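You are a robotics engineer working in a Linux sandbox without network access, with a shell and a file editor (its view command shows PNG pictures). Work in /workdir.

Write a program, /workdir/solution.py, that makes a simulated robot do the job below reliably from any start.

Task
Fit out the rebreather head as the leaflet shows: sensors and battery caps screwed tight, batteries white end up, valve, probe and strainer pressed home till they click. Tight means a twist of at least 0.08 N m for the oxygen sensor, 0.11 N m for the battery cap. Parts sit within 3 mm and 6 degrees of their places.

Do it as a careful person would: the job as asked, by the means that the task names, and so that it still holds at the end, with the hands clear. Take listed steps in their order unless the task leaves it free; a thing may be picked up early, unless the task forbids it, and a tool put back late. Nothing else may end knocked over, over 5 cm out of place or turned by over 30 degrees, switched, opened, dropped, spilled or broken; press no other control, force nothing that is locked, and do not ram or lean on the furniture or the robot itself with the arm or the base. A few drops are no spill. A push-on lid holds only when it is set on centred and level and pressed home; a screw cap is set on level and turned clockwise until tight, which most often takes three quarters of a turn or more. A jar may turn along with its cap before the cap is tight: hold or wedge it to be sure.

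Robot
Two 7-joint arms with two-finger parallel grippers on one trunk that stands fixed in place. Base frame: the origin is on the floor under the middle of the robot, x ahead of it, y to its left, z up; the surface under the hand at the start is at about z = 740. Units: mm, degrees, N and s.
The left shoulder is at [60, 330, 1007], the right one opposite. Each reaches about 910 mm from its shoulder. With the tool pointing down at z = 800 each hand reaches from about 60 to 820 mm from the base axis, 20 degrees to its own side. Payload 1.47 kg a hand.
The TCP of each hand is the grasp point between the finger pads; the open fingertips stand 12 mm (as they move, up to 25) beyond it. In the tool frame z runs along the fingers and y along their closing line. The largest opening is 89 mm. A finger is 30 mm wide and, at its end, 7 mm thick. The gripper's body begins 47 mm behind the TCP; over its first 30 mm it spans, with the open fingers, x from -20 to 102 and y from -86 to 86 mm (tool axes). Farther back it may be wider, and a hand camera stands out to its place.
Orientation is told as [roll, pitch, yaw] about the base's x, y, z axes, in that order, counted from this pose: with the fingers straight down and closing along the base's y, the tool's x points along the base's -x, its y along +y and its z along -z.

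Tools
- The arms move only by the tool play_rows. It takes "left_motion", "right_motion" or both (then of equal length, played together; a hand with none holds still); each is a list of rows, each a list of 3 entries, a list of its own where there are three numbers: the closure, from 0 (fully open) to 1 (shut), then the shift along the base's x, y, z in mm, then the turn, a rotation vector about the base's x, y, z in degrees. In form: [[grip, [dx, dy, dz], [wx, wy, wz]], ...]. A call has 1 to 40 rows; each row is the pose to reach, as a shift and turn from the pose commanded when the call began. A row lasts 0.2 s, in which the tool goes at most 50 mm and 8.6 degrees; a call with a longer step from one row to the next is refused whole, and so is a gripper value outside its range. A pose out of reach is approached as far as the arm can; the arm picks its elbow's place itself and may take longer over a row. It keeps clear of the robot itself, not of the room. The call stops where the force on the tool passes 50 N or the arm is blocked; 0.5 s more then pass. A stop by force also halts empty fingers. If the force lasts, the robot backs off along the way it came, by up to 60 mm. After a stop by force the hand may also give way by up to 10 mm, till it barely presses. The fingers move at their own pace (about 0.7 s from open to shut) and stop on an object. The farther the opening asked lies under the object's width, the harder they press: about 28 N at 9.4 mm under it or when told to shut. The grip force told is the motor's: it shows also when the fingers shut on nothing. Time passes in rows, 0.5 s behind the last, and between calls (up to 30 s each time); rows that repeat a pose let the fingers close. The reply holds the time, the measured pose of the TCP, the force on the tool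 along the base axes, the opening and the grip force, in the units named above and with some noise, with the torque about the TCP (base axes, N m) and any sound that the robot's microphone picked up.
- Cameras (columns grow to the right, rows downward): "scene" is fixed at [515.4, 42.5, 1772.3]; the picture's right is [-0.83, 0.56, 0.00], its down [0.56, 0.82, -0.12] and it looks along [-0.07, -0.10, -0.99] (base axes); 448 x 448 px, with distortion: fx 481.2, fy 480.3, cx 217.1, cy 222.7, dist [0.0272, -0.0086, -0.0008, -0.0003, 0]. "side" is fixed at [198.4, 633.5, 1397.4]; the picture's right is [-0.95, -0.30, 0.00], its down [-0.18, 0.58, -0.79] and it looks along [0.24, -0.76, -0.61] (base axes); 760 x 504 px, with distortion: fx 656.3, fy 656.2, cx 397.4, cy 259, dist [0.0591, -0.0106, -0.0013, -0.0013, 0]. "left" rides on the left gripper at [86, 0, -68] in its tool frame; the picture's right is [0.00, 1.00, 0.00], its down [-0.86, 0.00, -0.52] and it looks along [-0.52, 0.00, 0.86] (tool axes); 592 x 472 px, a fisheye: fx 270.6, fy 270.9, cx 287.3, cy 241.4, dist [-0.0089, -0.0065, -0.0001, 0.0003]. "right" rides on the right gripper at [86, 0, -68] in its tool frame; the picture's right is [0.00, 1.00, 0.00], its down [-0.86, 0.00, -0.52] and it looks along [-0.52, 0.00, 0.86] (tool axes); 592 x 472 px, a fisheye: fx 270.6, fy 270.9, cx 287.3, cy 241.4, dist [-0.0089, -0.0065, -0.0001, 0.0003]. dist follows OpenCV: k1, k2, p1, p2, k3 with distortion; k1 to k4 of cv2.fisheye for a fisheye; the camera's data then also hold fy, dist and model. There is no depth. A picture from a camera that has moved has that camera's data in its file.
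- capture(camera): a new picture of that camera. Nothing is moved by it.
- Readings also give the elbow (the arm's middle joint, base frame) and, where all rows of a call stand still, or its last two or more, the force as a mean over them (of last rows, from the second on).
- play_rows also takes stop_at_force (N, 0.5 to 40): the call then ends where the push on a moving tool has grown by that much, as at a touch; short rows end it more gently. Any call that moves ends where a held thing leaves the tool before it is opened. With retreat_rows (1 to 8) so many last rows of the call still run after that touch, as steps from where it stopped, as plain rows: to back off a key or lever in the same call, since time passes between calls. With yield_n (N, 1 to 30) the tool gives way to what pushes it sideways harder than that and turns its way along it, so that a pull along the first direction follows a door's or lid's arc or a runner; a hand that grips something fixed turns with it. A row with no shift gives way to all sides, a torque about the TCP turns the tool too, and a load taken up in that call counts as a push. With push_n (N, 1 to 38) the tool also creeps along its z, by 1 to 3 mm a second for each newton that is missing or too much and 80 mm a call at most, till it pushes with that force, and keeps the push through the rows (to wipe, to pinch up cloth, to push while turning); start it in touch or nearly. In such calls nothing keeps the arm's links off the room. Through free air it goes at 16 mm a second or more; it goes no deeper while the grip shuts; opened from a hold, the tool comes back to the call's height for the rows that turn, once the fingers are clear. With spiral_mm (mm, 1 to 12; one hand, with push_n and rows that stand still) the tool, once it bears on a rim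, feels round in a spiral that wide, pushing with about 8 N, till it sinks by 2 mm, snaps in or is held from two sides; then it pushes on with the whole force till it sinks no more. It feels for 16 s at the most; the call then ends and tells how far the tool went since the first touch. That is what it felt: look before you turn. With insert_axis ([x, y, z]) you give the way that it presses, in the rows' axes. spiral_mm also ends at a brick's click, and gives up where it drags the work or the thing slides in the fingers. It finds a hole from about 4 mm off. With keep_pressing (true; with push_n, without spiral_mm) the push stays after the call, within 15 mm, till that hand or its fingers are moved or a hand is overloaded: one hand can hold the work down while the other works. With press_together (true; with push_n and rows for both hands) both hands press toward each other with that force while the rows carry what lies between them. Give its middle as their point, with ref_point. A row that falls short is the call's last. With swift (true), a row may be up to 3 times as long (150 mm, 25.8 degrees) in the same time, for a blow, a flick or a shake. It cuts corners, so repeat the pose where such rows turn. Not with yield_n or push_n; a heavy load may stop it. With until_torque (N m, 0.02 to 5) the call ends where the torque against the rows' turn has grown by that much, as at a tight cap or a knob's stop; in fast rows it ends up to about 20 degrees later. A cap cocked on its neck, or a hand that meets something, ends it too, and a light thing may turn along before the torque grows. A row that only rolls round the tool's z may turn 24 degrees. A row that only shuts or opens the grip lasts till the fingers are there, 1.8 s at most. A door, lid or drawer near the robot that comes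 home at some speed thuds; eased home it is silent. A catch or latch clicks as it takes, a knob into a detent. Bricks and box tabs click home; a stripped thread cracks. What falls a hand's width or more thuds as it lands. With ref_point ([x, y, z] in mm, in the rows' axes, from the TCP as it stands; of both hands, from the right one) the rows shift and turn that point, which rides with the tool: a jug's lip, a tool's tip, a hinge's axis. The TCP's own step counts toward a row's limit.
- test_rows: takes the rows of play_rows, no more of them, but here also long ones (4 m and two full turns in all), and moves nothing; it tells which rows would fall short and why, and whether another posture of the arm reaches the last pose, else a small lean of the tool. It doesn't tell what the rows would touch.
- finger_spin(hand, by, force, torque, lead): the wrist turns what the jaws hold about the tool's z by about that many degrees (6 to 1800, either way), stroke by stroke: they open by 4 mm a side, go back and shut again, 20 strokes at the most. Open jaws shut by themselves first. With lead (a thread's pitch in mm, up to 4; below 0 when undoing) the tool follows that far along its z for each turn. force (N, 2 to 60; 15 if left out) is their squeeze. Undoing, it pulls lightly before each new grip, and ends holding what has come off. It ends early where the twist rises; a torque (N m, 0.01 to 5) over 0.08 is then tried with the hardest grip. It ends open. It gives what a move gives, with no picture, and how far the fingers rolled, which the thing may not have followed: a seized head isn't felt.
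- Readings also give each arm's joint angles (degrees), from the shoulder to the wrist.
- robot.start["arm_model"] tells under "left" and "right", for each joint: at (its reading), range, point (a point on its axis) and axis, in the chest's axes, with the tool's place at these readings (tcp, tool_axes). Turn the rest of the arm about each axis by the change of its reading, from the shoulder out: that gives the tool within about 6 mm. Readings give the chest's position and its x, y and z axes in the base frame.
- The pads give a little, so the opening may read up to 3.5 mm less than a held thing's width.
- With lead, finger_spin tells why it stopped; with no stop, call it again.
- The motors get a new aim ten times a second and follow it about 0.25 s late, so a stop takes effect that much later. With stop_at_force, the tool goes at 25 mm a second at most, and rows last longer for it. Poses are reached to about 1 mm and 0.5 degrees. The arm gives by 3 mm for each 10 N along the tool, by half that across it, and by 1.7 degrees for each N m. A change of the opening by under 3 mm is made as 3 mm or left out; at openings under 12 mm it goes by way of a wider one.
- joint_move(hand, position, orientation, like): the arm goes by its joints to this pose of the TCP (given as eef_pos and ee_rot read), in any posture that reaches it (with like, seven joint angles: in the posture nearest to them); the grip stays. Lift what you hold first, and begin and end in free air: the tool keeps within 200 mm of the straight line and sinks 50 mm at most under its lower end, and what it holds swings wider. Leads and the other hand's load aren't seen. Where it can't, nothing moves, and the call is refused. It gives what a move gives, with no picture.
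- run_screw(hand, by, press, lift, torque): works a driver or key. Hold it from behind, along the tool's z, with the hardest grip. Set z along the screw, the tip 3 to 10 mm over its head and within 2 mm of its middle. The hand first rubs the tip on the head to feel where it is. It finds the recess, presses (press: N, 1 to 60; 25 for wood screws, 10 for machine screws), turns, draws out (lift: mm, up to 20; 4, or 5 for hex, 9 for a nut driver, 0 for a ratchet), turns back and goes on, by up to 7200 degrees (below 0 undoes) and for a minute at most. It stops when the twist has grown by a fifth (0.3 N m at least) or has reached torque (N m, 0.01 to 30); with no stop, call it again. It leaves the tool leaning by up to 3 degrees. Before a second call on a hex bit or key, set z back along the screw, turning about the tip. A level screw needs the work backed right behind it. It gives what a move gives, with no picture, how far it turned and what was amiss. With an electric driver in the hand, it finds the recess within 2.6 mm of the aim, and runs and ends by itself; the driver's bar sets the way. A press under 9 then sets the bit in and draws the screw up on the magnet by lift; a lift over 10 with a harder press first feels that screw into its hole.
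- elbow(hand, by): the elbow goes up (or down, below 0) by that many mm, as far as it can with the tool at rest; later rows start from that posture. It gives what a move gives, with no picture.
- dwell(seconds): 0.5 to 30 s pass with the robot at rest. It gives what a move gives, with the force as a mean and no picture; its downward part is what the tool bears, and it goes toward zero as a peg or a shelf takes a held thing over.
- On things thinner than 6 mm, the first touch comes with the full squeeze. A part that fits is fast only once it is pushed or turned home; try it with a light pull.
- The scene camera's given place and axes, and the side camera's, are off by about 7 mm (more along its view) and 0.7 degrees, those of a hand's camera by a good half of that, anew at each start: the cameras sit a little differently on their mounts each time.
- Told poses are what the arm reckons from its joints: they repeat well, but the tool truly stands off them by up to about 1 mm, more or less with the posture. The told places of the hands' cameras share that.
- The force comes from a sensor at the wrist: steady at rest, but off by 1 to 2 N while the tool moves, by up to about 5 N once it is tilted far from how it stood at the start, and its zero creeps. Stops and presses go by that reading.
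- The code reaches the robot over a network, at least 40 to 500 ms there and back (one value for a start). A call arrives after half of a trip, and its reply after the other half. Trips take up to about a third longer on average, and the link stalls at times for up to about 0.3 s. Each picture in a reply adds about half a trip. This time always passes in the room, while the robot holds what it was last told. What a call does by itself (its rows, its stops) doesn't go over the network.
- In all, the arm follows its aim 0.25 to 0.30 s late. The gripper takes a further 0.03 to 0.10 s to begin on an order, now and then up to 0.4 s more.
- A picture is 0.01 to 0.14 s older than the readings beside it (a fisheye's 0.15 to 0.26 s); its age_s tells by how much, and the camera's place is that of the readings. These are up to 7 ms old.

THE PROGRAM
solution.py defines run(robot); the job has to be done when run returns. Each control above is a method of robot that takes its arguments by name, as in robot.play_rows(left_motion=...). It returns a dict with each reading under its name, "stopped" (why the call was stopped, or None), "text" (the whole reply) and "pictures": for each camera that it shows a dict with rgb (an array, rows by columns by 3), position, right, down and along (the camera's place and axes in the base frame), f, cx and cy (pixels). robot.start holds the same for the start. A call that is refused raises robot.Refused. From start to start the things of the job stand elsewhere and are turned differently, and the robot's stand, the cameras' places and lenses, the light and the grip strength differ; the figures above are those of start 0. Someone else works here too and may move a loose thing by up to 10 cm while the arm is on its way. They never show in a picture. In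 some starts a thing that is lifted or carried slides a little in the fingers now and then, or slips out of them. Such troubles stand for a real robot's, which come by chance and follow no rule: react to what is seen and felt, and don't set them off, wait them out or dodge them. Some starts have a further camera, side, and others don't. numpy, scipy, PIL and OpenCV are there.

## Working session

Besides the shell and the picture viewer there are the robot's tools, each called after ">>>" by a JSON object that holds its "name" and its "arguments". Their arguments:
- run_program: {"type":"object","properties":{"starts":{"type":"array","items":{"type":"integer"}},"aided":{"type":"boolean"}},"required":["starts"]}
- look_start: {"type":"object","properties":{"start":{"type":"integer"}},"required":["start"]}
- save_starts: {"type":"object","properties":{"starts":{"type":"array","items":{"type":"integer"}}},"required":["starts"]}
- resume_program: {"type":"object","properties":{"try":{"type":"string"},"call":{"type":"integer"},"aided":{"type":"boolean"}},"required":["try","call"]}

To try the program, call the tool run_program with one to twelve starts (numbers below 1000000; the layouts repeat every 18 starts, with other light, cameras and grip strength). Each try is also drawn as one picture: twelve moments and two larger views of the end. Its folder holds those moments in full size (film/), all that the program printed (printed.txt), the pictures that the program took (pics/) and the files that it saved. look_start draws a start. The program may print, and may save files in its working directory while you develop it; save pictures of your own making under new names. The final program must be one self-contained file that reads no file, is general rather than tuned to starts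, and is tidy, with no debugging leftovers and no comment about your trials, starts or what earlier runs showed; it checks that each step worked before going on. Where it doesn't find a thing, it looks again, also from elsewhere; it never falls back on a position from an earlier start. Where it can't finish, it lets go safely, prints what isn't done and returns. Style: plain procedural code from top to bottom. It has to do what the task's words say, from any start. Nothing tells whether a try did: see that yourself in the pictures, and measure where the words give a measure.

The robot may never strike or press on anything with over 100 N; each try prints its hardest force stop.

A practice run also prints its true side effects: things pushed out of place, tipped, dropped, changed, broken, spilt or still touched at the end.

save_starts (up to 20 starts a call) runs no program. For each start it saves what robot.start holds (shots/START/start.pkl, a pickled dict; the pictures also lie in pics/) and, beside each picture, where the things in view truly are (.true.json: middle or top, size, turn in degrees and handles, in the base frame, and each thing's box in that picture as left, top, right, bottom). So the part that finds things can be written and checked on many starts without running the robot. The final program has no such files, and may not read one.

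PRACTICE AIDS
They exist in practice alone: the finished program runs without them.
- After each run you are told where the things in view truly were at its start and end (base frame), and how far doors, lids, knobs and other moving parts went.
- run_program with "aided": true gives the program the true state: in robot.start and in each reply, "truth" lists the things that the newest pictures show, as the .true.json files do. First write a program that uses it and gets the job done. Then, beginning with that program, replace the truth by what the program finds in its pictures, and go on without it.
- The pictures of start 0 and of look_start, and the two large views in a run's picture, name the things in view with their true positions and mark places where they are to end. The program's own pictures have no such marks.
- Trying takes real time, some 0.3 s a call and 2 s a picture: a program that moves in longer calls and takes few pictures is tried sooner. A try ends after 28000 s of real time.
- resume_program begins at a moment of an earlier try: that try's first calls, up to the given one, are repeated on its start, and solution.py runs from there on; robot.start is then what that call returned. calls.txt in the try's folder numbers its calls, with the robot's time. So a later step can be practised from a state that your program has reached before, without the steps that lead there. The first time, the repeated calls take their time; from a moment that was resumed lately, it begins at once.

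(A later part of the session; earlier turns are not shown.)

```bash
cd /workdir; ls; wc -l src/*; cat build.sh
```

```text
__pycache__
ba_head.py
build.sh
cal005.pkl
calib0.pkl
dbg.py
dev.py
dev_survey.py
devwrap.py
ev.py
exp.py
lg.sh
m_motion_old.py
mk_loose.py
mk_truth.py
mock.py
mt.py
off.py
pics
ps.log
runs
shots
solution.py
src
st.py
start0
t1.py
t2.py
t3.py
t4.py
t5.py
t6.py
t7.py
t8.py
t9.py
tools_cam.py
tools_mont.py
tools_truth.py
truth_parts.pkl
v
worlds.pkl
  102 src/a_base.py
  119 src/b_data.py
  251 src/c_shapes.py
  185 src/d_motion.py
  201 src/e_camera.py
  133 src/f_scene.py
  171 src/g_parts.py
  177 src/h_plan.py
  159 src/i_looking.py
  290 src/j_tasks.py
 1788 total
#!/bin/bash
# build.sh [dev]: concatenates src/*.py into solution.py; with dev, appends the logging wrapper
cd /workdir
python3 - "$@" <<'P'
import glob,sys
parts=[open(f).read().strip('\n') for f in sorted(glob.glob('src/*.py'))]
s=parts[0]+'\n\n\n'+'\n\n\n'.join(parts[1:])+'\n'
for extra in sys.argv[1:]: s+='\n\n'+open(extra).read()
open('solution.py','w').write(s)
P
python3 -c "compile(open('/workdir/solution.py').read(),'s','exec')" && wc -l solution.py
```

```bash
cd /workdir; cat src/a_base.py src/b_data.py src/c_shapes.py
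```

```text
"""Fits out the rebreather head in the order of its leaflet.

The hand cameras are calibrated on the head itself. Each part is found by its colour and its
outline, taken by the top (a lying one by way of the other hand), set into its socket under a
force guard, and then screwed tight or pressed home. All poses are (position, axes) pairs.
"""

import functools
import itertools

import cv2
import numpy as np
from scipy.spatial.transform import Rotation

HANDS = ("left", "right")
SIDE = {"left": 1, "right": -1}
AHEAD, LEFT, UP = np.eye(3)
TOOL_DOWN = np.diag([-1.0, 1.0, -1.0])
FULL_OPENING = 88.8

world = {}


class Setback(Exception):
    """A step did not go as it should."""


def unit(v):
    v = np.asarray(v, float)
    return v / (np.linalg.norm(v, axis=-1, keepdims=True) + 1e-12)


def length(v):
    return np.linalg.norm(v, axis=-1)


def dot(a, b):
    return np.sum(a * b, axis=-1, keepdims=True)


def across(v, axis):
    """The part of v that is square to a unit axis."""
    return v - axis * dot(v, axis)


def angle(a, b):
    return np.degrees(np.arccos(np.clip(dot(unit(a), unit(b))[..., 0], -1, 1)))


def turn(vector):
    """Rotation matrix of a rotation vector in degrees."""
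    return Rotation.from_rotvec(np.array(vector, float), degrees=True).as_matrix()


def turn_vector(matrix):
    return Rotation.from_matrix(matrix).as_rotvec(degrees=True)


def swing(a, b):
    """Shortest rotation vector that takes direction a to direction b."""
    return unit(np.cross(a, b)) * angle(a, b)


def frame(z, x):
    """Axes with the given z, and x as near as possible to the given one."""
    z = unit(z)
    x = unit(across(np.asarray(x, float), z))
    return np.stack([x, np.cross(z, x), z], axis=-1)


def heading(degrees):
    a = np.radians(degrees)
    return np.stack([np.cos(a), np.sin(a), np.zeros_like(a)], axis=-1)


def spread(low, high, step):
    """The middles of equal pieces of a range."""
    count = max(1, round((high - low) / step))
    return low + (np.arange(count) + 0.5) * (high - low) / count


def marks(low, high, step):
    """Evenly spaced values from one end of a range to the other."""
    return np.linspace(low, high, int(np.ceil((high - low) / step)) + 1)


def grid(xs, ys, zs):
    return np.stack(np.meshgrid(xs, ys, zs), axis=-1).reshape(-1, 3).astype(float)


def placed(points, position, axes):
    """Points of a body in the outer frame, for one pose of it or for many."""
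    return position[..., None, :] + points @ np.swapaxes(axes, -1, -2)


def standing(points, spot):
    """The same for a body that stands level at a spot: x, y, z and heading."""
    return spot[:3] + np.asarray(points, float) @ turn(spot[3] * UP).T


def other(hand):
    return HANDS[hand == "left"]
TABLE_Z = 740.0
BOARD_HALF, BOARD_HEIGHT = np.array([140.0, 280.0]), 11.0
BOARD_COLOUR = np.array([0.72, 0.90, 1.0])
HEAD_RADIUS, HEAD_HEIGHT = 88.0, 53.0
HEAD_ON_BOARD = np.array([25.0, 0.0, 0.0])
LEAFLET_HALF, LEAFLET_LENGTH, LEAFLET_SLOPE = 211.0, 306.0, np.array([0.5, 0.0, 0.866])

# Holders and rests in the board's frame: x, y, height over the board, radius.
HOLDERS = [(-85, y, 9, 12) for y in (125, 185, 245)] + [(-85, y, 18, 13.5) for y in (-125, -185)]
HOLDERS += [(-85, -245, 11, 10), (60, -245, 18, 8)] + [(x, y, 12, 6) for x in (-28, -2) for y in (167, 223)]

# Sockets in the head's frame: x, y, height of the rim over the table, outer and inner radius.
SOCKETS = {
    "left sensor": (-42, 56, 61, 13.7, 8.7),
    "middle sensor": (-42, 0, 61, 13.7, 8.7),
    "right sensor": (-42, -56, 61, 13.7, 8.7),
    "valve": (66, 22, 65, 10.7, 5.5),
    "probe": (66, -24, 65, 7.8, 3.2),
    "left battery": (28, 54, 103, 11.7, 9.8),
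    "right battery": (28, -54, 103, 11.7, 9.8),
    "tube": (12, 0, 67, 19.8, 15.9),
}

# Places of the parts in the leaflet's order: kind, socket, and the heights of the part's foot over
# the table when it bears on the rim, when it is set in, and when it is home.
PLACES = {
    "left sensor": ("sensor", "left sensor", 61, 56, 53),
    "middle sensor": ("sensor", "middle sensor", 61, 56, 53),
    "right sensor": ("sensor", "right sensor", 61, 56, 53),
    "contact bar": ("bar", "middle sensor", 105, 95, 95),
    "valve": ("valve", "valve", 65, 53, 53),
    "probe": ("probe", "probe", 65, 53, 53),
    "left battery": ("battery", "left battery", 103, 51, 51),
    "right battery": ("battery", "right battery", 103, 51, 51),
    "left cap": ("cap", "left battery", 103, 96, 93),
    "right cap": ("cap", "right battery", 103, 96, 93),
    "tube": ("tube", "tube", 67, 51, 51),
    "sleeve": ("sleeve", "tube", 131, 71, 71),
    "strainer": ("strainer", "tube", 131, 119, 119),
}
TORQUES = {"sensor": 0.17, "cap": 0.22}
THREAD_LEAD = 1.0
PRESSES = {"valve": 25, "probe": 20, "strainer": 20}

# Round parts as stacks of cylinders from the foot up: from, to, radius, colour.
STACKS = {
    "sleeve": [(0, 36, 25, "yellow")],
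    "cap": [(0, 28, 16.3, "red")],
    "probe": [(0, 12, 2.5, "steel"), (12, 49, 7.5, "orange")],
    "sensor": [(0, 8, 8, "white"), (8, 31, 14.5, "white"), (31, 42, 14.3, "teal"), (42, 52, 2.7, "brass")],
    "strainer": [(0, 17, 19, "blue")],
    "battery": [(0, 55, 9, "blue"), (55, 65, 9, "white")],
    "valve": [(0, 12, 5, "brass"), (12, 20, 10, "brass"), (20, 50, 12.3, "dark"), (50, 53, 4, "brass")],
    "tube": [(0, 16, 15, "grey"), (16, 20, 21, "grey"), (20, 80, 15, "grey")],
}
BAR_HALF = np.array([12.0, 70.0, 6.0])

# Radius of the opening in the foot and in the top.
BORES = {"cap": (12.5, 0), "tube": (12, 12), "sleeve": (16, 16), "strainer": (15.5, 0)}

# The colour that gives a part away, and how far over the foot it lies; the plainest come first.
KEY_COLOURS = {
    "bar": ("green", 6),
    "sleeve": ("yellow", 18),
    "cap": ("red", 14),
    "probe": ("orange", 30),
    "sensor": ("teal", 37),
    "strainer": ("blue", 8),
    "battery": ("blue", 27),
    "valve": ("brass", 14),
    "tube": ("grey", 40),
}

# Where the fingers take a part: from, to, its width there, and how far they reach over its top.
GRIPS = {
    "sensor": (8, 42, 29, 12),
    "bar": (0, 12, 24, 9),
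    "valve": (20, 50, 25, 12),
    "probe": (12, 49, 15, 13),
    "battery": (0, 65, 18, 11),
    "cap": (0, 28, 33, 12),
    "tube": (20, 80, 30, 18),
    "sleeve": (0, 36, 50, 11),
    "strainer": (0, 17, 38, 11),
}

# Where the fingers take a part by its thin end: the middle of the pads, and the width there.
STUBS = {"sensor": (59.5, 5.4), "probe": (-5.5, 5), "valve": (-5.5, 10)}

# Ranges of hue, saturation and brightness in a picture that is balanced on the board.
COLOURS = {
    "green": ((135, 162), (0.3, 1), (0.15, 2)),
    "yellow": ((42, 62), (0.5, 1), (0.25, 3)),
    "brass": ((38, 64), (0.3, 1), (0.25, 3)),
    "orange": ((14, 32), (0.5, 1), (0.4, 3)),
    "red": ((-12, 8), (0.45, 1), (0.12, 3)),
    "teal": ((174, 192), (0.44, 1), (0.2, 2)),
    "blue": ((212, 238), (0.42, 1), (0.2, 3)),
    "board": ((194, 208), (0.22, 0.36), (0.7, 1.4)),
    "grey": ((207, 225), (0.145, 0.23), (0.45, 0.9)),
    "dark": ((-180, 180), (0, 0.35), (0, 0.55)),
    "white": ((-180, 180), (0, 0.14), (0.8, 3)),
    "steel": ((-180, 180), (0, 0.2), (0, 3)),
}

# Outline of a finger as its camera sees it, from the tip of the pad: start, end, outward direction.
FINGER_EDGES = [
    ((-10, 0, -2.2), (10, 0, -2.2), (0, 0, 1)),
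    ((-14.5, 0, -24), (-14.5, 0, -7), (0, -1, 0)),
    ((15, 3.0, -2.0), (15, 5.5, -2.0), (0, 0, 1)),
    ((15, 7.5, -13), (15, 7.5, -4), (0, 1, 0)),
]

APPROACH, TAKING_GAP, RELEASE_GAP = 45, 16, 7
ATTEMPTS = 6

# Where the cameras look from, ahead of the head and to either side of it.
SURVEY = [(-50, 130), (110, 170), (20, 340)]
SECOND_SURVEY = [(-100, 150), (-80, 320), (150, 330), (40, 120)]
# Shapes of the parts, the head and the hand


def height(kind):
    return 2 * BAR_HALF[2] if kind == "bar" else STACKS[kind][-1][1]


def middle(part):
    return part["position"] + part["axes"][:, 2] * height(part["kind"]) / 2


def in_base(part, position, axes):
    """A part given in some frame, brought out of it."""
    return dict(part, position=position + axes @ part["position"], axes=axes @ part["axes"])


def in_frame(part, position, axes):
    return dict(part, position=(part["position"] - position) @ axes, axes=axes.T @ part["axes"])


def at_place(place, level):
    """The part of a place with its foot at a height over the table."""
    kind, socket = PLACES[place][:2]
    head = world["head"]
    return dict(kind=kind, position=standing([*SOCKETS[socket][:2], level], head), axes=turn(head[3] * UP))


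def fitted_parts():
    return [at_place(place, level) for place, level in world["fitted"].items()]


def held_parts():
    return [in_base(part, *tool(hand)) for hand, part in world["held"].items()]


def stack_skin(stack, bores, step):
    """Patches of a stack's surface, as rows of point, normal, area and colour."""
    rows = []
    radii = [bores[0]] + [section[2] for section in stack] + [bores[1]]
    for i, (low, high, radius, colour) in enumerate(stack):
        bands = spread(low, high, step)
        rings = [(z, radius, 0, (high - low) / len(bands)) for z in bands]
        for z, inner, facing in ((low, radii[i], -1), (high, radii[i + 2], 1)):
            if inner < radius - 1:
                bands = spread(inner, radius, step)
                rings += [(z, r, facing, (radius - inner) / len(bands)) for r in bands]
        for z, r, facing, breadth in rings:
            spokes = heading(spread(0, 360, min(np.degrees(step / r), 60)) + 7 * z)
            area = 2 * np.pi * r * breadth / len(spokes)
            rows += [(r * s + z * UP, facing * UP if facing else s, area, colour) for s in spokes]
    return rows


@functools.cache
def skin(kind, step=7.0):
    """Points, normals, areas and colours of a part's surface in its own frame."""
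    if kind != "bar":
        rows = stack_skin(STACKS[kind], BORES.get(kind, (0, 0)), step)
    else:
        rows = []
        for i, sign in itertools.product(range(3), (-1, 1)):
            spans = [[sign * h] if j == i else spread(-h, h, step) for j, h in enumerate(BAR_HALF)]
            rows += [(p + BAR_HALF[2] * UP, sign * np.eye(3)[i], step**2, "green") for p in grid(*spans)]
    return [np.array(column) for column in zip(*rows)]


@functools.cache
def cylinder_shell(low, high, radius):
    """Points close together on the wall and the top of a cylinder."""
    rings = [(z, radius) for z in marks(low, high, 5)] + [(high, r) for r in np.arange(radius - 6, 0, -6)]
    return np.concatenate([r * heading(spread(0, 360, min(230 / r, 60))) + z * UP for z, r in rings])


def box_shell(low, high, step):
    points = grid(*(marks(a, b, step) for a, b in zip(low, high)))
    return points[(np.isclose(points, low) | np.isclose(points, high)).any(axis=1)]


def shell(part):
    """Points close together on a part's surface."""
    if part["kind"] == "bar":
        points = box_shell(-BAR_HALF, BAR_HALF, 4) + BAR_HALF[2] * UP
    else:
        points = np.concatenate([cylinder_shell(*section[:3]) for section in STACKS[part["kind"]]])
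    return placed(points, part["position"], part["axes"])


def solids(parts, head=True):
    """The given parts and the head as stacks of cylinders, each with its pose."""
    found = []
    for part in parts:
        if part["kind"] == "bar":
            lengthwise = frame(part["axes"][:, 1], part["axes"][:, 0])
            found += [([(-70, 70, 7)], middle(part) + x * part["axes"][:, 0], lengthwise) for x in (-6, 6)]
        else:
            found.append((STACKS[part["kind"]], part["position"], part["axes"]))
    if head:
        found.append(([(BOARD_HEIGHT, HEAD_HEIGHT, HEAD_RADIUS)], world["head"][:3], np.eye(3)))
        for name, (x, y, top, outer, _) in SOCKETS.items():
            stack = [(HEAD_HEIGHT, top, outer)] + [(HEAD_HEIGHT, top - 11, 15)] * ("battery" in name)
            found.append((stack, standing([x, y, 0], world["head"]), np.eye(3)))
    return found


def distance_to(bodies, points):
    """Distance of points from the nearest of some solids; 0 inside."""
    nearest = np.full(points.shape[:-1], np.inf)
    for stack, position, axes in bodies:
        local = (points - position) @ axes
        for low, high, radius, *_ in stack:
            along = np.maximum(abs(local[..., 2] - (low + high) / 2) - (high - low) / 2, 0)
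            nearest = np.minimum(nearest, np.hypot(np.maximum(length(local[..., :2]) - radius, 0), along))
    return nearest


def pierce(stack, eye, points, shrink=0.0):
    """How far along the rays from eye to points each cylinder of a stack is met; inf if it isn't."""
    low, high, radius = (np.array([section[:3] for section in stack]) + np.array([1, -1, -1]) * shrink).T
    rays = (points - eye + 1e-9)[:, None]
    a, b = np.sum(rays[..., :2] ** 2, axis=-1), rays[..., :2] @ eye[:2]
    square = b * b - a * (eye[:2] @ eye[:2] - radius**2)
    root, ends = np.sqrt(abs(square)), np.stack([low - eye[2], high - eye[2]])[:, None] / rays[..., 2]
    enter = np.maximum((-b - root) / a, ends.min(axis=0))
    leave = np.minimum((-b + root) / a, ends.max(axis=0))
    return np.where((square > 0) & (enter < leave) & (leave > 0), enter, np.inf)


def ground(points):
    """Height of the table, the board or the head's disc under points."""
    board, head = world["board"], world["head"]
    over_board = (abs((points - board[:3]) @ turn(board[3] * UP))[..., :2] < BOARD_HALF).all(axis=-1)
    over_head = length(points[..., :2] - head[:2]) < HEAD_RADIUS - 3
    return TABLE_Z + np.where(over_head, HEAD_HEIGHT, over_board * BOARD_HEIGHT)


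@functools.cache
def rims(kind):
    """The circular edges of a round part: points, tangents, outward directions, and which are bores."""
    stack, rows = STACKS[kind], []
    for i, (low, high, radius, _) in enumerate(stack):
        for z, facing in ((low, -1), (high, 1)):
            step = radius - (stack[i + facing][2] if 0 <= i + facing < len(stack) else 0)
            for s in heading(spread(0, 360, 140 / radius)) if step >= 0 else ():
                rounding = 0.25 * (step > 1) * (s + facing * UP)
                rows.append((radius * s + z * UP - rounding, np.cross(UP, s), s + facing * UP, 0))
    for radius, z, facing in zip(BORES.get(kind, ()), (0, height(kind)), (-1, 1)):
        for s in heading(spread(0, 360, 10)) if radius else ():
            rows.append((radius * s + z * UP, np.cross(UP, s), -s, facing))
    return [np.array(column) for column in zip(*rows)]


def stack_outline(kind, eye):
    """Edges of a round part seen from eye: points, tangents, outward directions, colours in and out."""
    stack = STACKS[kind]
    points, tangents, outward, bore = rims(kind)
    facing = bore * (eye[2] - points[:, 2]) >= 0
    pieces = [(points[facing], tangents[facing], outward[facing])]
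    bearing, distance = np.degrees(np.arctan2(eye[1], eye[0])), length(eye[:2])
    for low, high, radius, _ in stack:
        if distance > 1.5 * radius:
            for s in heading(bearing + np.degrees(np.arccos(radius / distance)) * np.array([-1, 1])):
                line = radius * s + spread(low + 0.5, high - 0.5, 2.5)[:, None] * UP
                pieces.append((line, 0 * line + UP, 0 * line + s))
    points, tangents, outward = (np.concatenate(column) for column in zip(*pieces))
    beside = unit(np.cross(points - eye, tangents))
    beside *= np.sign(dot(beside, outward))
    colours = np.array([section[3] for section in stack] + [""])
    hits = [pierce(stack, eye, points + shift * beside) for shift in (-0.9, 0.9)]
    inside, outside = (colours[np.where(np.isinf(t.min(axis=1)), -1, t.argmin(axis=1))] for t in hits)
    keep = (pierce(stack, eye, points, 0.5).min(axis=1) > 1) & (inside != "")
    return points[keep], tangents[keep], beside[keep], inside[keep], outside[keep]


def bar_outline(eye):
    """The same for the contact bar: its box against the background, and its eyelets."""
    rows, centre, axes = [], BAR_HALF[2] * UP, np.eye(3)
    for i, p, q in itertools.product(range(3), (-1, 1), (-1, 1)):
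        a, b = p * axes[i - 1], q * axes[i - 2]
        if sum(normal @ (eye - centre) > abs(normal) @ BAR_HALF for normal in (a, b)) == 1:
            line = centre + (a + b) * BAR_HALF + spread(-BAR_HALF[i], BAR_HALF[i], 3)[:, None] * axes[i]
            rows += [(point, axes[i], a + b, "green", "") for point in line]
    for y, s in itertools.product((-56, 0, 56), heading(spread(0, 360, 20))):
        rows.append((2 * centre + y * LEFT + 7 * s, np.cross(UP, s), -s, "green", "brass"))
    return [np.array(column) for column in zip(*rows)]


def outline(part, eye):
    eye = (eye - part["position"]) @ part["axes"]
    points, tangents, outward, *colours = bar_outline(eye) if part["kind"] == "bar" else stack_outline(part["kind"], eye)
    return placed(points, part["position"], part["axes"]), tangents @ part["axes"].T, outward @ part["axes"].T, *colours


def fingertip(opening):
    """How far the fingertips stand beyond the TCP."""
    return np.sqrt(55**2 - (opening / 2 - 8.95) ** 2) - 30


def hand_boxes(opening):
    """The hand as boxes in the tool frame: their low and their high corners."""
    half, tip = opening / 2, fingertip(opening)
    finger = [
        ((-15.5, half, tip - 10), (15.5, half + 7.5, tip)),
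        ((-15.5, half, tip - 45), (15.5, half + 12.5, tip - 10)),
        ((-14, half, tip - 70), (14, half + 22, tip - 45)),
        ((-8, half, tip - 95), (8, 59 + 0.305 * opening, tip - 57)),
    ]
    mirrored = [((a[0], -b[1], a[2]), (b[0], -a[1], b[2])) for a, b in finger]
    body = [
        ((-29, -53, -100), (29, 53, -46)),
        ((-42, -56, -160), (42, 56, -97)),
        ((-66, -24, -122), (-29, 24, -76)),
        ((68, -19, -103), (112, 19, -61)),
        ((39, -12, -129), (84, 12, -81)),
        ((-54, -54, -290), (54, 54, -160)),
    ]
    boxes = np.array(finger + mirrored + body, float)
    return boxes[:, 0], boxes[:, 1]


@functools.cache
def hand_shell(opening):
    return np.concatenate([box_shell(low, high, 5 if high[2] > -10 else 16) for low, high in zip(*hand_boxes(opening))])


def clearance(points, poses, opening):
    """The least distance, up to 15 mm, between points and a hand at some poses."""
    low, high = hand_boxes(opening)
    local = np.concatenate([(points - position) @ axes for position, axes in poses])
    local = local[(local[:, 2] < high[0, 2] + 15) & (abs(local[:, 1]) < high[3, 1] + 15) & (abs(local[:, 0]) < 127)]
    gaps = np.maximum(np.maximum(low - local[:, None], local[:, None] - high), 0)
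    return np.sqrt(np.einsum("ijk,ijk->ij", gaps, gaps).min(initial=15**2))


def leaflet_shell():
    sheet = grid([0], marks(-LEAFLET_HALF, LEAFLET_HALF, 10), [0]) + marks(0, LEAFLET_LENGTH, 10)[:, None, None] * LEAFLET_SLOPE
    edges = grid(marks(0, 190, 10), (-LEAFLET_HALF, LEAFLET_HALF), marks(0, 260, 10))
    edges = edges[edges[:, 2] < edges[:, 0] * LEAFLET_SLOPE[2] / LEAFLET_SLOPE[0]]
    return standing(np.vstack([sheet.reshape(-1, 3), edges]), world["leaflet"]) - 3 * AHEAD


def obstacles(around, spare=None, radius=200):
    """Points on everything near a spot, except on one part."""
    parts = world["loose"] + fitted_parts()
    clouds = [shell(part) for part in parts if spare is None or (part["position"] != spare["position"]).any()]
    clouds += [cylinder_shell(*section) + position for stack, position, _ in solids([]) for section in stack]
    for x, y, top, size in HOLDERS:
        clouds.append(standing(cylinder_shell(0, top, size) + [x, y, BOARD_HEIGHT], world["board"]))
    floor = np.vstack([grid(*[marks(-span, span, span / 11)] * 2, [0]) for span in (44, 130)]) + around
    floor[:, 2] = ground(floor) - 2
    points = np.concatenate(clouds + [floor, leaflet_shell()])
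    return points[length((points - around)[:, :2]) < radius]
```

```bash
cd /workdir; cat src/d_motion.py src/e_camera.py
```

```text
# Moving the arms


def listen(reply):
    world["sounds"] += [line for line in reply["text"].splitlines() if line.startswith("heard")]


def send(control, **arguments):
    """Calls a control of the robot and keeps its readings."""
    world["reading"] = getattr(world["robot"], control)(**arguments)
    listen(world["reading"])
    return world["reading"]


def tool(hand):
    """Measured position and axes of a hand's TCP."""
    reading = world["reading"]
    axes = Rotation.from_euler("xyz", reading[hand + "_ee_rot"], degrees=True).as_matrix()
    return np.array(reading[hand + "_eef_pos"]), axes @ TOOL_DOWN


def width(hand):
    return world["reading"][hand + "_gripper_width"]


def joints(hand):
    return np.array(world["reading"][hand + "_joint angles"])


def arm_strain(hand, position, axes):
    """How far the arm must stretch for a pose, the wrist's twist from its middle, and its bend."""
    shoulder, z = world["shoulder"][hand], axes[..., 2]
    flange = position - 247 * z
    side = unit(across(shoulder - flange, z))
    for _ in range(3):
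        line = flange + 76 * side - shoulder
        stretch = length(line)[..., None]
        ahead = (297.7**2 - 351.2**2 + stretch**2) / (2 * stretch)
        rise = np.sqrt(np.maximum(297.7**2 - ahead**2, 0)) + 77
        forearm = shoulder + ahead * unit(line) + rise * unit(across(UP, unit(line)))
        side = unit(across(forearm - flange, z))
    twist = np.degrees(np.arctan2(-dot(side, axes[..., 1]), -dot(side, axes[..., 0])))
    return stretch[..., 0], twist[..., 0], angle(flange + 76 * side - forearm, z)


def joint_senses(hand):
    """The signs with which the first joint reads a heading and the last one a twist."""
    model = world["robot"].start["arm_model"][hand]
    return np.sign(model["axis"][0][2]), -np.sign(np.dot(model["axis"][6], np.array(model["tool_axes"])[2]))


def outward(hand, position):
    return unit(across(position - world["shoulder"][hand], UP))


def eased(hand, position, axes, limit=636):
    """The pose, leant outward as far as the arm needs to reach it."""
    for _ in range(100):
        if arm_strain(hand, position, axes)[0] <= limit:
            break
        axes = turn(0.5 * np.cross(outward(hand, position), UP)) @ axes
    return position, axes


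def path(hand, start, goal, step, turn_step, unwind=False):
    """Poses on a straight line; with unwind the tool rolls the way that the wrist allows."""
    (p0, r0), (p1, r1) = start, goal
    lean = swing(r0[:, 2], r1[:, 2])
    roll = turn_vector((turn(lean) @ r0).T @ r1)[2]

    def poses(count):
        s = np.arange(count + 1)[:, None] / count
        return p0 + s * (p1 - p0), turn(s * lean) @ r0 @ turn(s * roll * UP)

    if unwind:
        twist = np.unwrap(arm_strain(hand, *poses(24))[1], period=360)
        twist += 360 * round((joint_senses(hand)[1] * joints(hand)[6] - twist[0]) / 360)
        roll += 360 * round(twist[-1] / 360)
    count = max(length(p1 - p0) / step, (length(lean) + abs(roll)) / turn_step)
    return list(zip(*poses(int(count) + 1)))[1:]


def play(tracks, **options):
    """Plays lists of poses, one for each hand named, in as few calls as will do."""
    count = max(len(track) for track in tracks.values())
    origin = {hand: tool(hand) for hand in tracks}
    for first in range(0, count, 40):
        motions = {}
        for hand, track in tracks.items():
            p0, r0 = origin[hand]
            poses = [track[min(i, len(track) - 1)] for i in range(first, min(first + 40, count))]
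            motions[hand + "_motion"] = [
                [world["grip"][hand], (p - p0).tolist(), turn_vector(r @ r0.T).tolist()] for p, r in poses
            ]
            origin[hand] = poses[-1]
        reply = send("play_rows", **motions, **options)
        if reply["stopped"]:
            break
    for hand, hold in list(world["held"].items()):
        if width(hand) < 0.2 * hold["width"] or (list(tracks) == [hand] and "left the tool" in (reply["stopped"] or "")):
            raise Setback(f"the {world['held'].pop(hand)['kind']} slipped out of the {hand} hand")
    return reply["stopped"]


def move(hand, position, axes=None, step=25, rest=0, **options):
    """A straight move, with some rows at rest after it; returns why it was stopped."""
    start = tool(hand)
    track = path(hand, start, (position, start[1] if axes is None else axes), step, 8.4)
    return play({hand: track + track[-1:] * rest}, **options)


def set_opening(hand, opening, wait=True):
    """Sets the opening in mm, at once or along with the next move."""
    world["grip"][hand] = float(np.clip(1 - opening / FULL_OPENING, 0, 1))
    if wait:
        play({hand: [tool(hand)]})


def flight_level():
    tops = [middle(part)[2] + height(part["kind"]) / 2 for part in world["loose"] + fitted_parts()]
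    return max(tops + [TABLE_Z + SOCKETS["left battery"][2]]) + 18


def hover(hand, position, axes):
    """A pose raised until the hand and its load clear everything, and drawn back from the leaflet."""
    level = flight_level()
    body = np.vstack([hand_shell(round(width(hand)))] + [shell(part) for h, part in world["held"].items() if h == hand])
    for _ in range(2):
        position = position + UP * max(level - position[2] - (body @ axes[2]).min(), 0)
        axes = eased(hand, position, axes, 642)[1]
    while "leaflet" in world and clearance(leaflet_shell(), [(position, axes)], 60) < 14:
        position = position + [-6, 0, 2]
    return position, axes


def route(hand, goal):
    """Poses that lead up, across and down to a goal."""
    start = tool(hand)
    above, over = hover(hand, *start), hover(hand, *goal)
    corners = [above] * (3 if length(above[0] - start[0]) > 3 else 1)
    corners += [hover(hand, *pose) for pose in path(hand, above, over, 55, 17, unwind=True)]
    corners += [over] * (2 if length(over[0] - goal[0]) > 3 else 0) + [goal] * 4
    return [pose for a, b in zip([start] + corners, corners) for pose in path(hand, a, b, 60, 20)]


def arrived(hand, goal):
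    position, axes = tool(hand)
    return length(position - goal[0]) < 4 and length(turn_vector(axes @ goal[1].T)) < 2.5


def reset_posture(hand, goal):
    """Goes to a pose over the goal by the joints, with the elbow up and the wrist unwound."""
    move(hand, *hover(hand, *tool(hand)))
    position, axes = hover(hand, *goal)
    position, axes = eased(hand, position + 45 * UP, axes)
    move(hand, *eased(hand, tool(hand)[0] + 45 * UP, tool(hand)[1]))
    x, y, _ = outward(hand, position - 247 * axes[:, 2])
    first, last = joint_senses(hand)
    like = [first * np.degrees(np.arctan2(y, x)), 20, 0, 80, 0, 80, last * float(arm_strain(hand, position, axes)[1])]
    orientation = Rotation.from_matrix(axes @ TOOL_DOWN).as_euler("xyz", degrees=True)
    try:
        send("joint_move", hand=hand, position=position.tolist(), orientation=orientation.tolist(), like=[float(a) for a in like])
    except world["robot"].Refused:
        send("elbow", hand=hand, by=150)


def travel(goals):
    """Takes each hand named over everything to its goal, where it comes to rest."""
    play({hand: route(hand, goal) for hand, goal in goals.items()}, swift=True)
    for hand, goal in goals.items():
        if not arrived(hand, goal) or abs(joints(hand)[2]) > 80:
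            reset_posture(hand, goal)
            play({hand: route(hand, goal)}, swift=True)
        if not arrived(hand, goal):
            raise Setback(f"the {hand} hand did not get where it was sent")


def outward_pose(hand, position, lean=0.0):
    """A pose with the camera on the far side and the fingers leant outward."""
    ahead = outward(hand, position)
    return eased(hand, position, turn(lean * np.cross(ahead, UP)) @ frame(-UP, ahead))


def rest_pose(hand):
    return outward_pose(hand, world["shoulder"][hand] + [310, 170 * SIDE[hand], -10])
# Pictures


def aim(view):
    """Sets a view's camera pose from the tool's pose and the camera's mounting."""
    position, axes = view["tool"]
    offset, tilt = world["mount"][view["hand"]]
    shift = world["calibration"][view["hand"]]
    view["eye"] = position + axes @ (offset + tilt @ shift[:3])
    view["axes"] = axes @ tilt @ turn(shift[3:])
    return view


def make_view(hand, picture):
    view = dict(picture, hand=hand, tool=tool(hand), width=width(hand), maps={})
    view["image"] = cv2.GaussianBlur(picture["rgb"].astype(np.float32), (0, 0), 0.6)
    return aim(view)


def look(hand):
    reply = world["robot"].capture(camera=hand)
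    listen(reply)
    return make_view(hand, reply["pictures"][hand])


def project(view, points):
    local = (points - view["eye"]) @ view["axes"]
    x, y, z = local[..., 0], local[..., 1], local[..., 2]
    k = view["dist"]
    radius = np.hypot(x, y) + 1e-9
    t = np.arctan2(radius, z)
    t2 = t * t
    scale = t * (1 + t2 * (k[0] + t2 * (k[1] + t2 * (k[2] + t2 * k[3])))) / radius
    return np.stack([view["f"] * x * scale + view["cx"], view["fy"] * y * scale + view["cy"]], axis=-1)


def sample(image, pixels, method=cv2.INTER_LINEAR):
    """Image values at any array of pixels; 0 outside the image."""
    flat = pixels.reshape(-1, 2).astype(np.float32)
    table = np.resize(flat, (len(flat) // 1024 + 1, 1024, 2))
    values = cv2.remap(image, table, None, method).reshape(-1, *image.shape[2:])
    return values[: len(flat)].reshape(pixels.shape[:-1] + image.shape[2:])


def in_picture(view, points):
    pixels = project(view, points)
    rows, columns = view["image"].shape[:2]
    inside = (pixels > 6).all(-1) & (pixels < [columns - 6, rows - 6]).all(-1)
    return inside & (angle(points - view["eye"], view["axes"][:, 2]) < 59)


def behind_hand(view, points):
    """Which points a hand hides from its own camera."""
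    position, axes = view["tool"]
    eye = (view["eye"] - position) @ axes
    rays = ((points - view["eye"]) @ axes + 1e-9)[..., None, :]
    low, high = (corner[:9] for corner in hand_boxes(view["width"]))
    near, far = (low - eye) / rays, (high - eye) / rays
    enter, leave = np.minimum(near, far).max(axis=-1), np.maximum(near, far).min(axis=-1)
    return ((enter < leave) & (enter < 1) & (leave > 0)).any(axis=-1)


def visible(view, points, bodies=()):
    """Which points a view shows, past its own hand and the given solids."""
    shown = in_picture(view, points) & ~behind_hand(view, points)
    for stack, position, axes in bodies:
        hits = pierce(stack, (view["eye"] - position) @ axes, (points - position) @ axes, 0.4)
        shown &= hits.min(axis=1) > 0.998
    return shown


def set_gain(hand, views):
    """Balances a camera on the board."""
    spots = grid(marks(-120, 120, 12), marks(-264, 264, 12), [BOARD_HEIGHT])
    spots = standing(spots[abs(spots[:, 1]) > 120], world["board"])
    values = [sample(view["image"], project(view, spots[visible(view, spots)])) for view in views]
    world["gain"][hand] = BOARD_COLOUR / np.median(np.concatenate(values), axis=0)


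def balanced(view):
    """Hue, saturation and brightness of a view, with the board as the measure of white and of light."""
    hsv = cv2.cvtColor(view["image"] * world["gain"][view["hand"]].astype(np.float32), cv2.COLOR_RGB2HSV)
    hues, saturations = COLOURS["board"][:2]
    board = (abs(hsv[..., 0] - np.mean(hues)) < 9) & (abs(hsv[..., 1] - np.mean(saturations)) < 0.08)
    board &= hsv[..., 2] > 0.5
    hsv[..., 2] /= np.median(hsv[..., 2][board]) if board.sum() > 3000 else 1
    return cv2.split(hsv)


def colour_map(view, colour):
    """How well each pixel matches a colour, from 0 to 1; for "light", the logarithm of its brightness."""
    maps = view["maps"]
    if colour == "light":
        maps[colour] = maps[colour] if colour in maps else np.log(view["image"] @ np.float32([0.6, 0.4, 0]) + 10)
    elif colour not in maps:
        maps["hsv"] = maps.get("hsv") or balanced(view)
        maps[colour] = np.float32(1)
        for values, (low, high), soft in zip(maps["hsv"], COLOURS[colour], (6, 0.06, 0.1)):
            off = (values - (low + high) / 2 + 180) % 360 - 180
            maps[colour] = maps[colour] * np.clip(1 + ((high - low) / 2 - abs(off)) / soft, 0, 1)
    return maps[colour]


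def colour_match(view, colours, pixels):
    """How well pixels match the colours named for their first axis."""
    match = np.zeros(pixels.shape[:-1], np.float32)
    for colour in np.unique(colours):
        match[colours == colour] = sample(colour_map(view, colour), pixels[colours == colour])
    return match


def edge_errors(view, points, tangents, outward, reach, strength):
    """Looks across each projected edge point for the edge in the picture.

    strength turns the pixels along the search lines into edge strengths. Returns the points, their
    errors in pixels, how these change with the points' positions, and the strengths found.
    """
    pixels = project(view, points)
    slope = np.stack([project(view, points + 0.1 * e) - pixels for e in np.eye(3)], axis=-1) * 10
    along = unit(np.einsum("nij,nj->ni", slope, tangents))
    normal = along[:, ::-1] * [1, -1]
    normal *= np.where(dot(normal, np.einsum("nij,nj->ni", slope, outward)) < 0, -1, 1)
    steps = np.arange(-reach - 2.5, reach + 2.6, 0.5)
    lines = pixels[:, None] + steps[:, None] * normal[:, None]
    values = sum(sample(view["image"], lines + s * along[:, None], cv2.INTER_CUBIC) for s in (-0.7, 0.7))
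    found, weights = strength((values[:, 5:-3] - values[:, 3:-5]) / 2, lines)
    steps = steps[4:-4]
    peaks = (found[:, 1:-1] >= found[:, :-2]) & (found[:, 1:-1] > found[:, 2:])
    ranked = peaks * (found * weights)[:, 1:-1] / (1 + (steps[1:-1] / reach) ** 2)
    best, rows = np.argmax(ranked, axis=1) + 1, np.arange(len(points))
    a, b, c = (found[rows, best + i] for i in (-1, 0, 1))
    errors = steps[best] + 0.25 * np.clip((a - c) / np.minimum(a - 2 * b + c, -1e-6), -1, 1)
    strengths = (found * weights)[rows, best] * (ranked.max(axis=1) > 0)
    return points, errors, np.einsum("ni,nij->nj", normal, slope), strengths


def brightening(signs):
    """Edge strength for edges that get brighter (1) or darker (-1) outward."""
    return lambda change, lines: (change @ [0.6, 0.4, 0.0] * np.reshape(signs, (-1, 1)), 1)


def trust(errors, strengths, reach):
    """Weights of edge points: strong ones that agree with the model count."""
    return np.sqrt(np.clip((strengths - 2) / 8, 0, 1)) / (1 + (2 * errors / reach) ** 2)


def outline_errors(view, part, bodies, reach):
    """Edge errors along the visible outline of a part."""
    edges = outline(part, view["eye"])
    shown = visible(view, edges[0], bodies)
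    points, tangents, outward, inside, outside = (column[shown] for column in edges)

    def strength(change, lines):
        match = colour_match(view, inside, lines)
        within, beyond = (match[:, :-8] + match[:, 1:-7]) / 2, (match[:, 8:] + match[:, 7:-1]) / 2
        border = (0.3 + 1.7 * within) * (1 - 0.8 * beyond)
        return length(change), np.where((inside != outside)[:, None], border, 0.8)

    return edge_errors(view, points, tangents, outward, reach, strength)


def ring_points(names, radius, count):
    spokes = heading(spread(0, 360, 360 / count))
    rings = [np.array(SOCKETS[name][:3]) + spokes * radius(*SOCKETS[name][3:]) for name in names]
    return np.reshape(rings, (-1, 3)), np.tile(spokes, (len(names), 1))


def open_sockets():
    return [name for name in SOCKETS if name not in world["fitted"]]


def ring_errors(view, head, bodies, reach):
    """Edge errors on the rims of the open sockets."""
    outer, spokes = ring_points(open_sockets(), lambda outer, inner: outer, 24)
    inner = ring_points(open_sockets(), lambda outer, inner: inner, 24)[0]
    points = standing(np.vstack([outer, inner]), head)
    shown = visible(view, points, bodies)
    spokes = (np.vstack([spokes, spokes]) @ turn(head[3] * UP).T)[shown]
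    signs = np.repeat([-1, 1], len(outer))[shown]
    return edge_errors(view, points[shown], np.cross(UP, spokes), spokes, reach, brightening(signs))


def finger_errors(view, reach):
    """Edge errors on the outline of the hand's own fingers."""
    tip = np.array([0, view["width"] / 2, fingertip(view["width"])])
    pieces = []
    for side, (start, end, outward) in itertools.product((-1, 1), FINGER_EDGES):
        line = np.linspace(start, end, 10) + tip
        pieces.append(np.stack([line, 0 * line + unit(line[-1] - line[0]), 0 * line + outward]) * [1, side, 1])
    position, axes = view["tool"]
    points, tangents, outward = np.concatenate(pieces, axis=1) @ axes.T
    return edge_errors(view, points + position, tangents, outward, reach, brightening(1))


def solve(rows, values):
    return np.linalg.lstsq(np.vstack(rows), np.concatenate(values), rcond=None)[0]


def agreement(errors, strengths):
    """The share of edge points at which the picture has an edge."""
    return np.sum(np.clip(strengths / 6, 0, 1) * (abs(errors) < 1.1)) / (len(errors) + 10)
```

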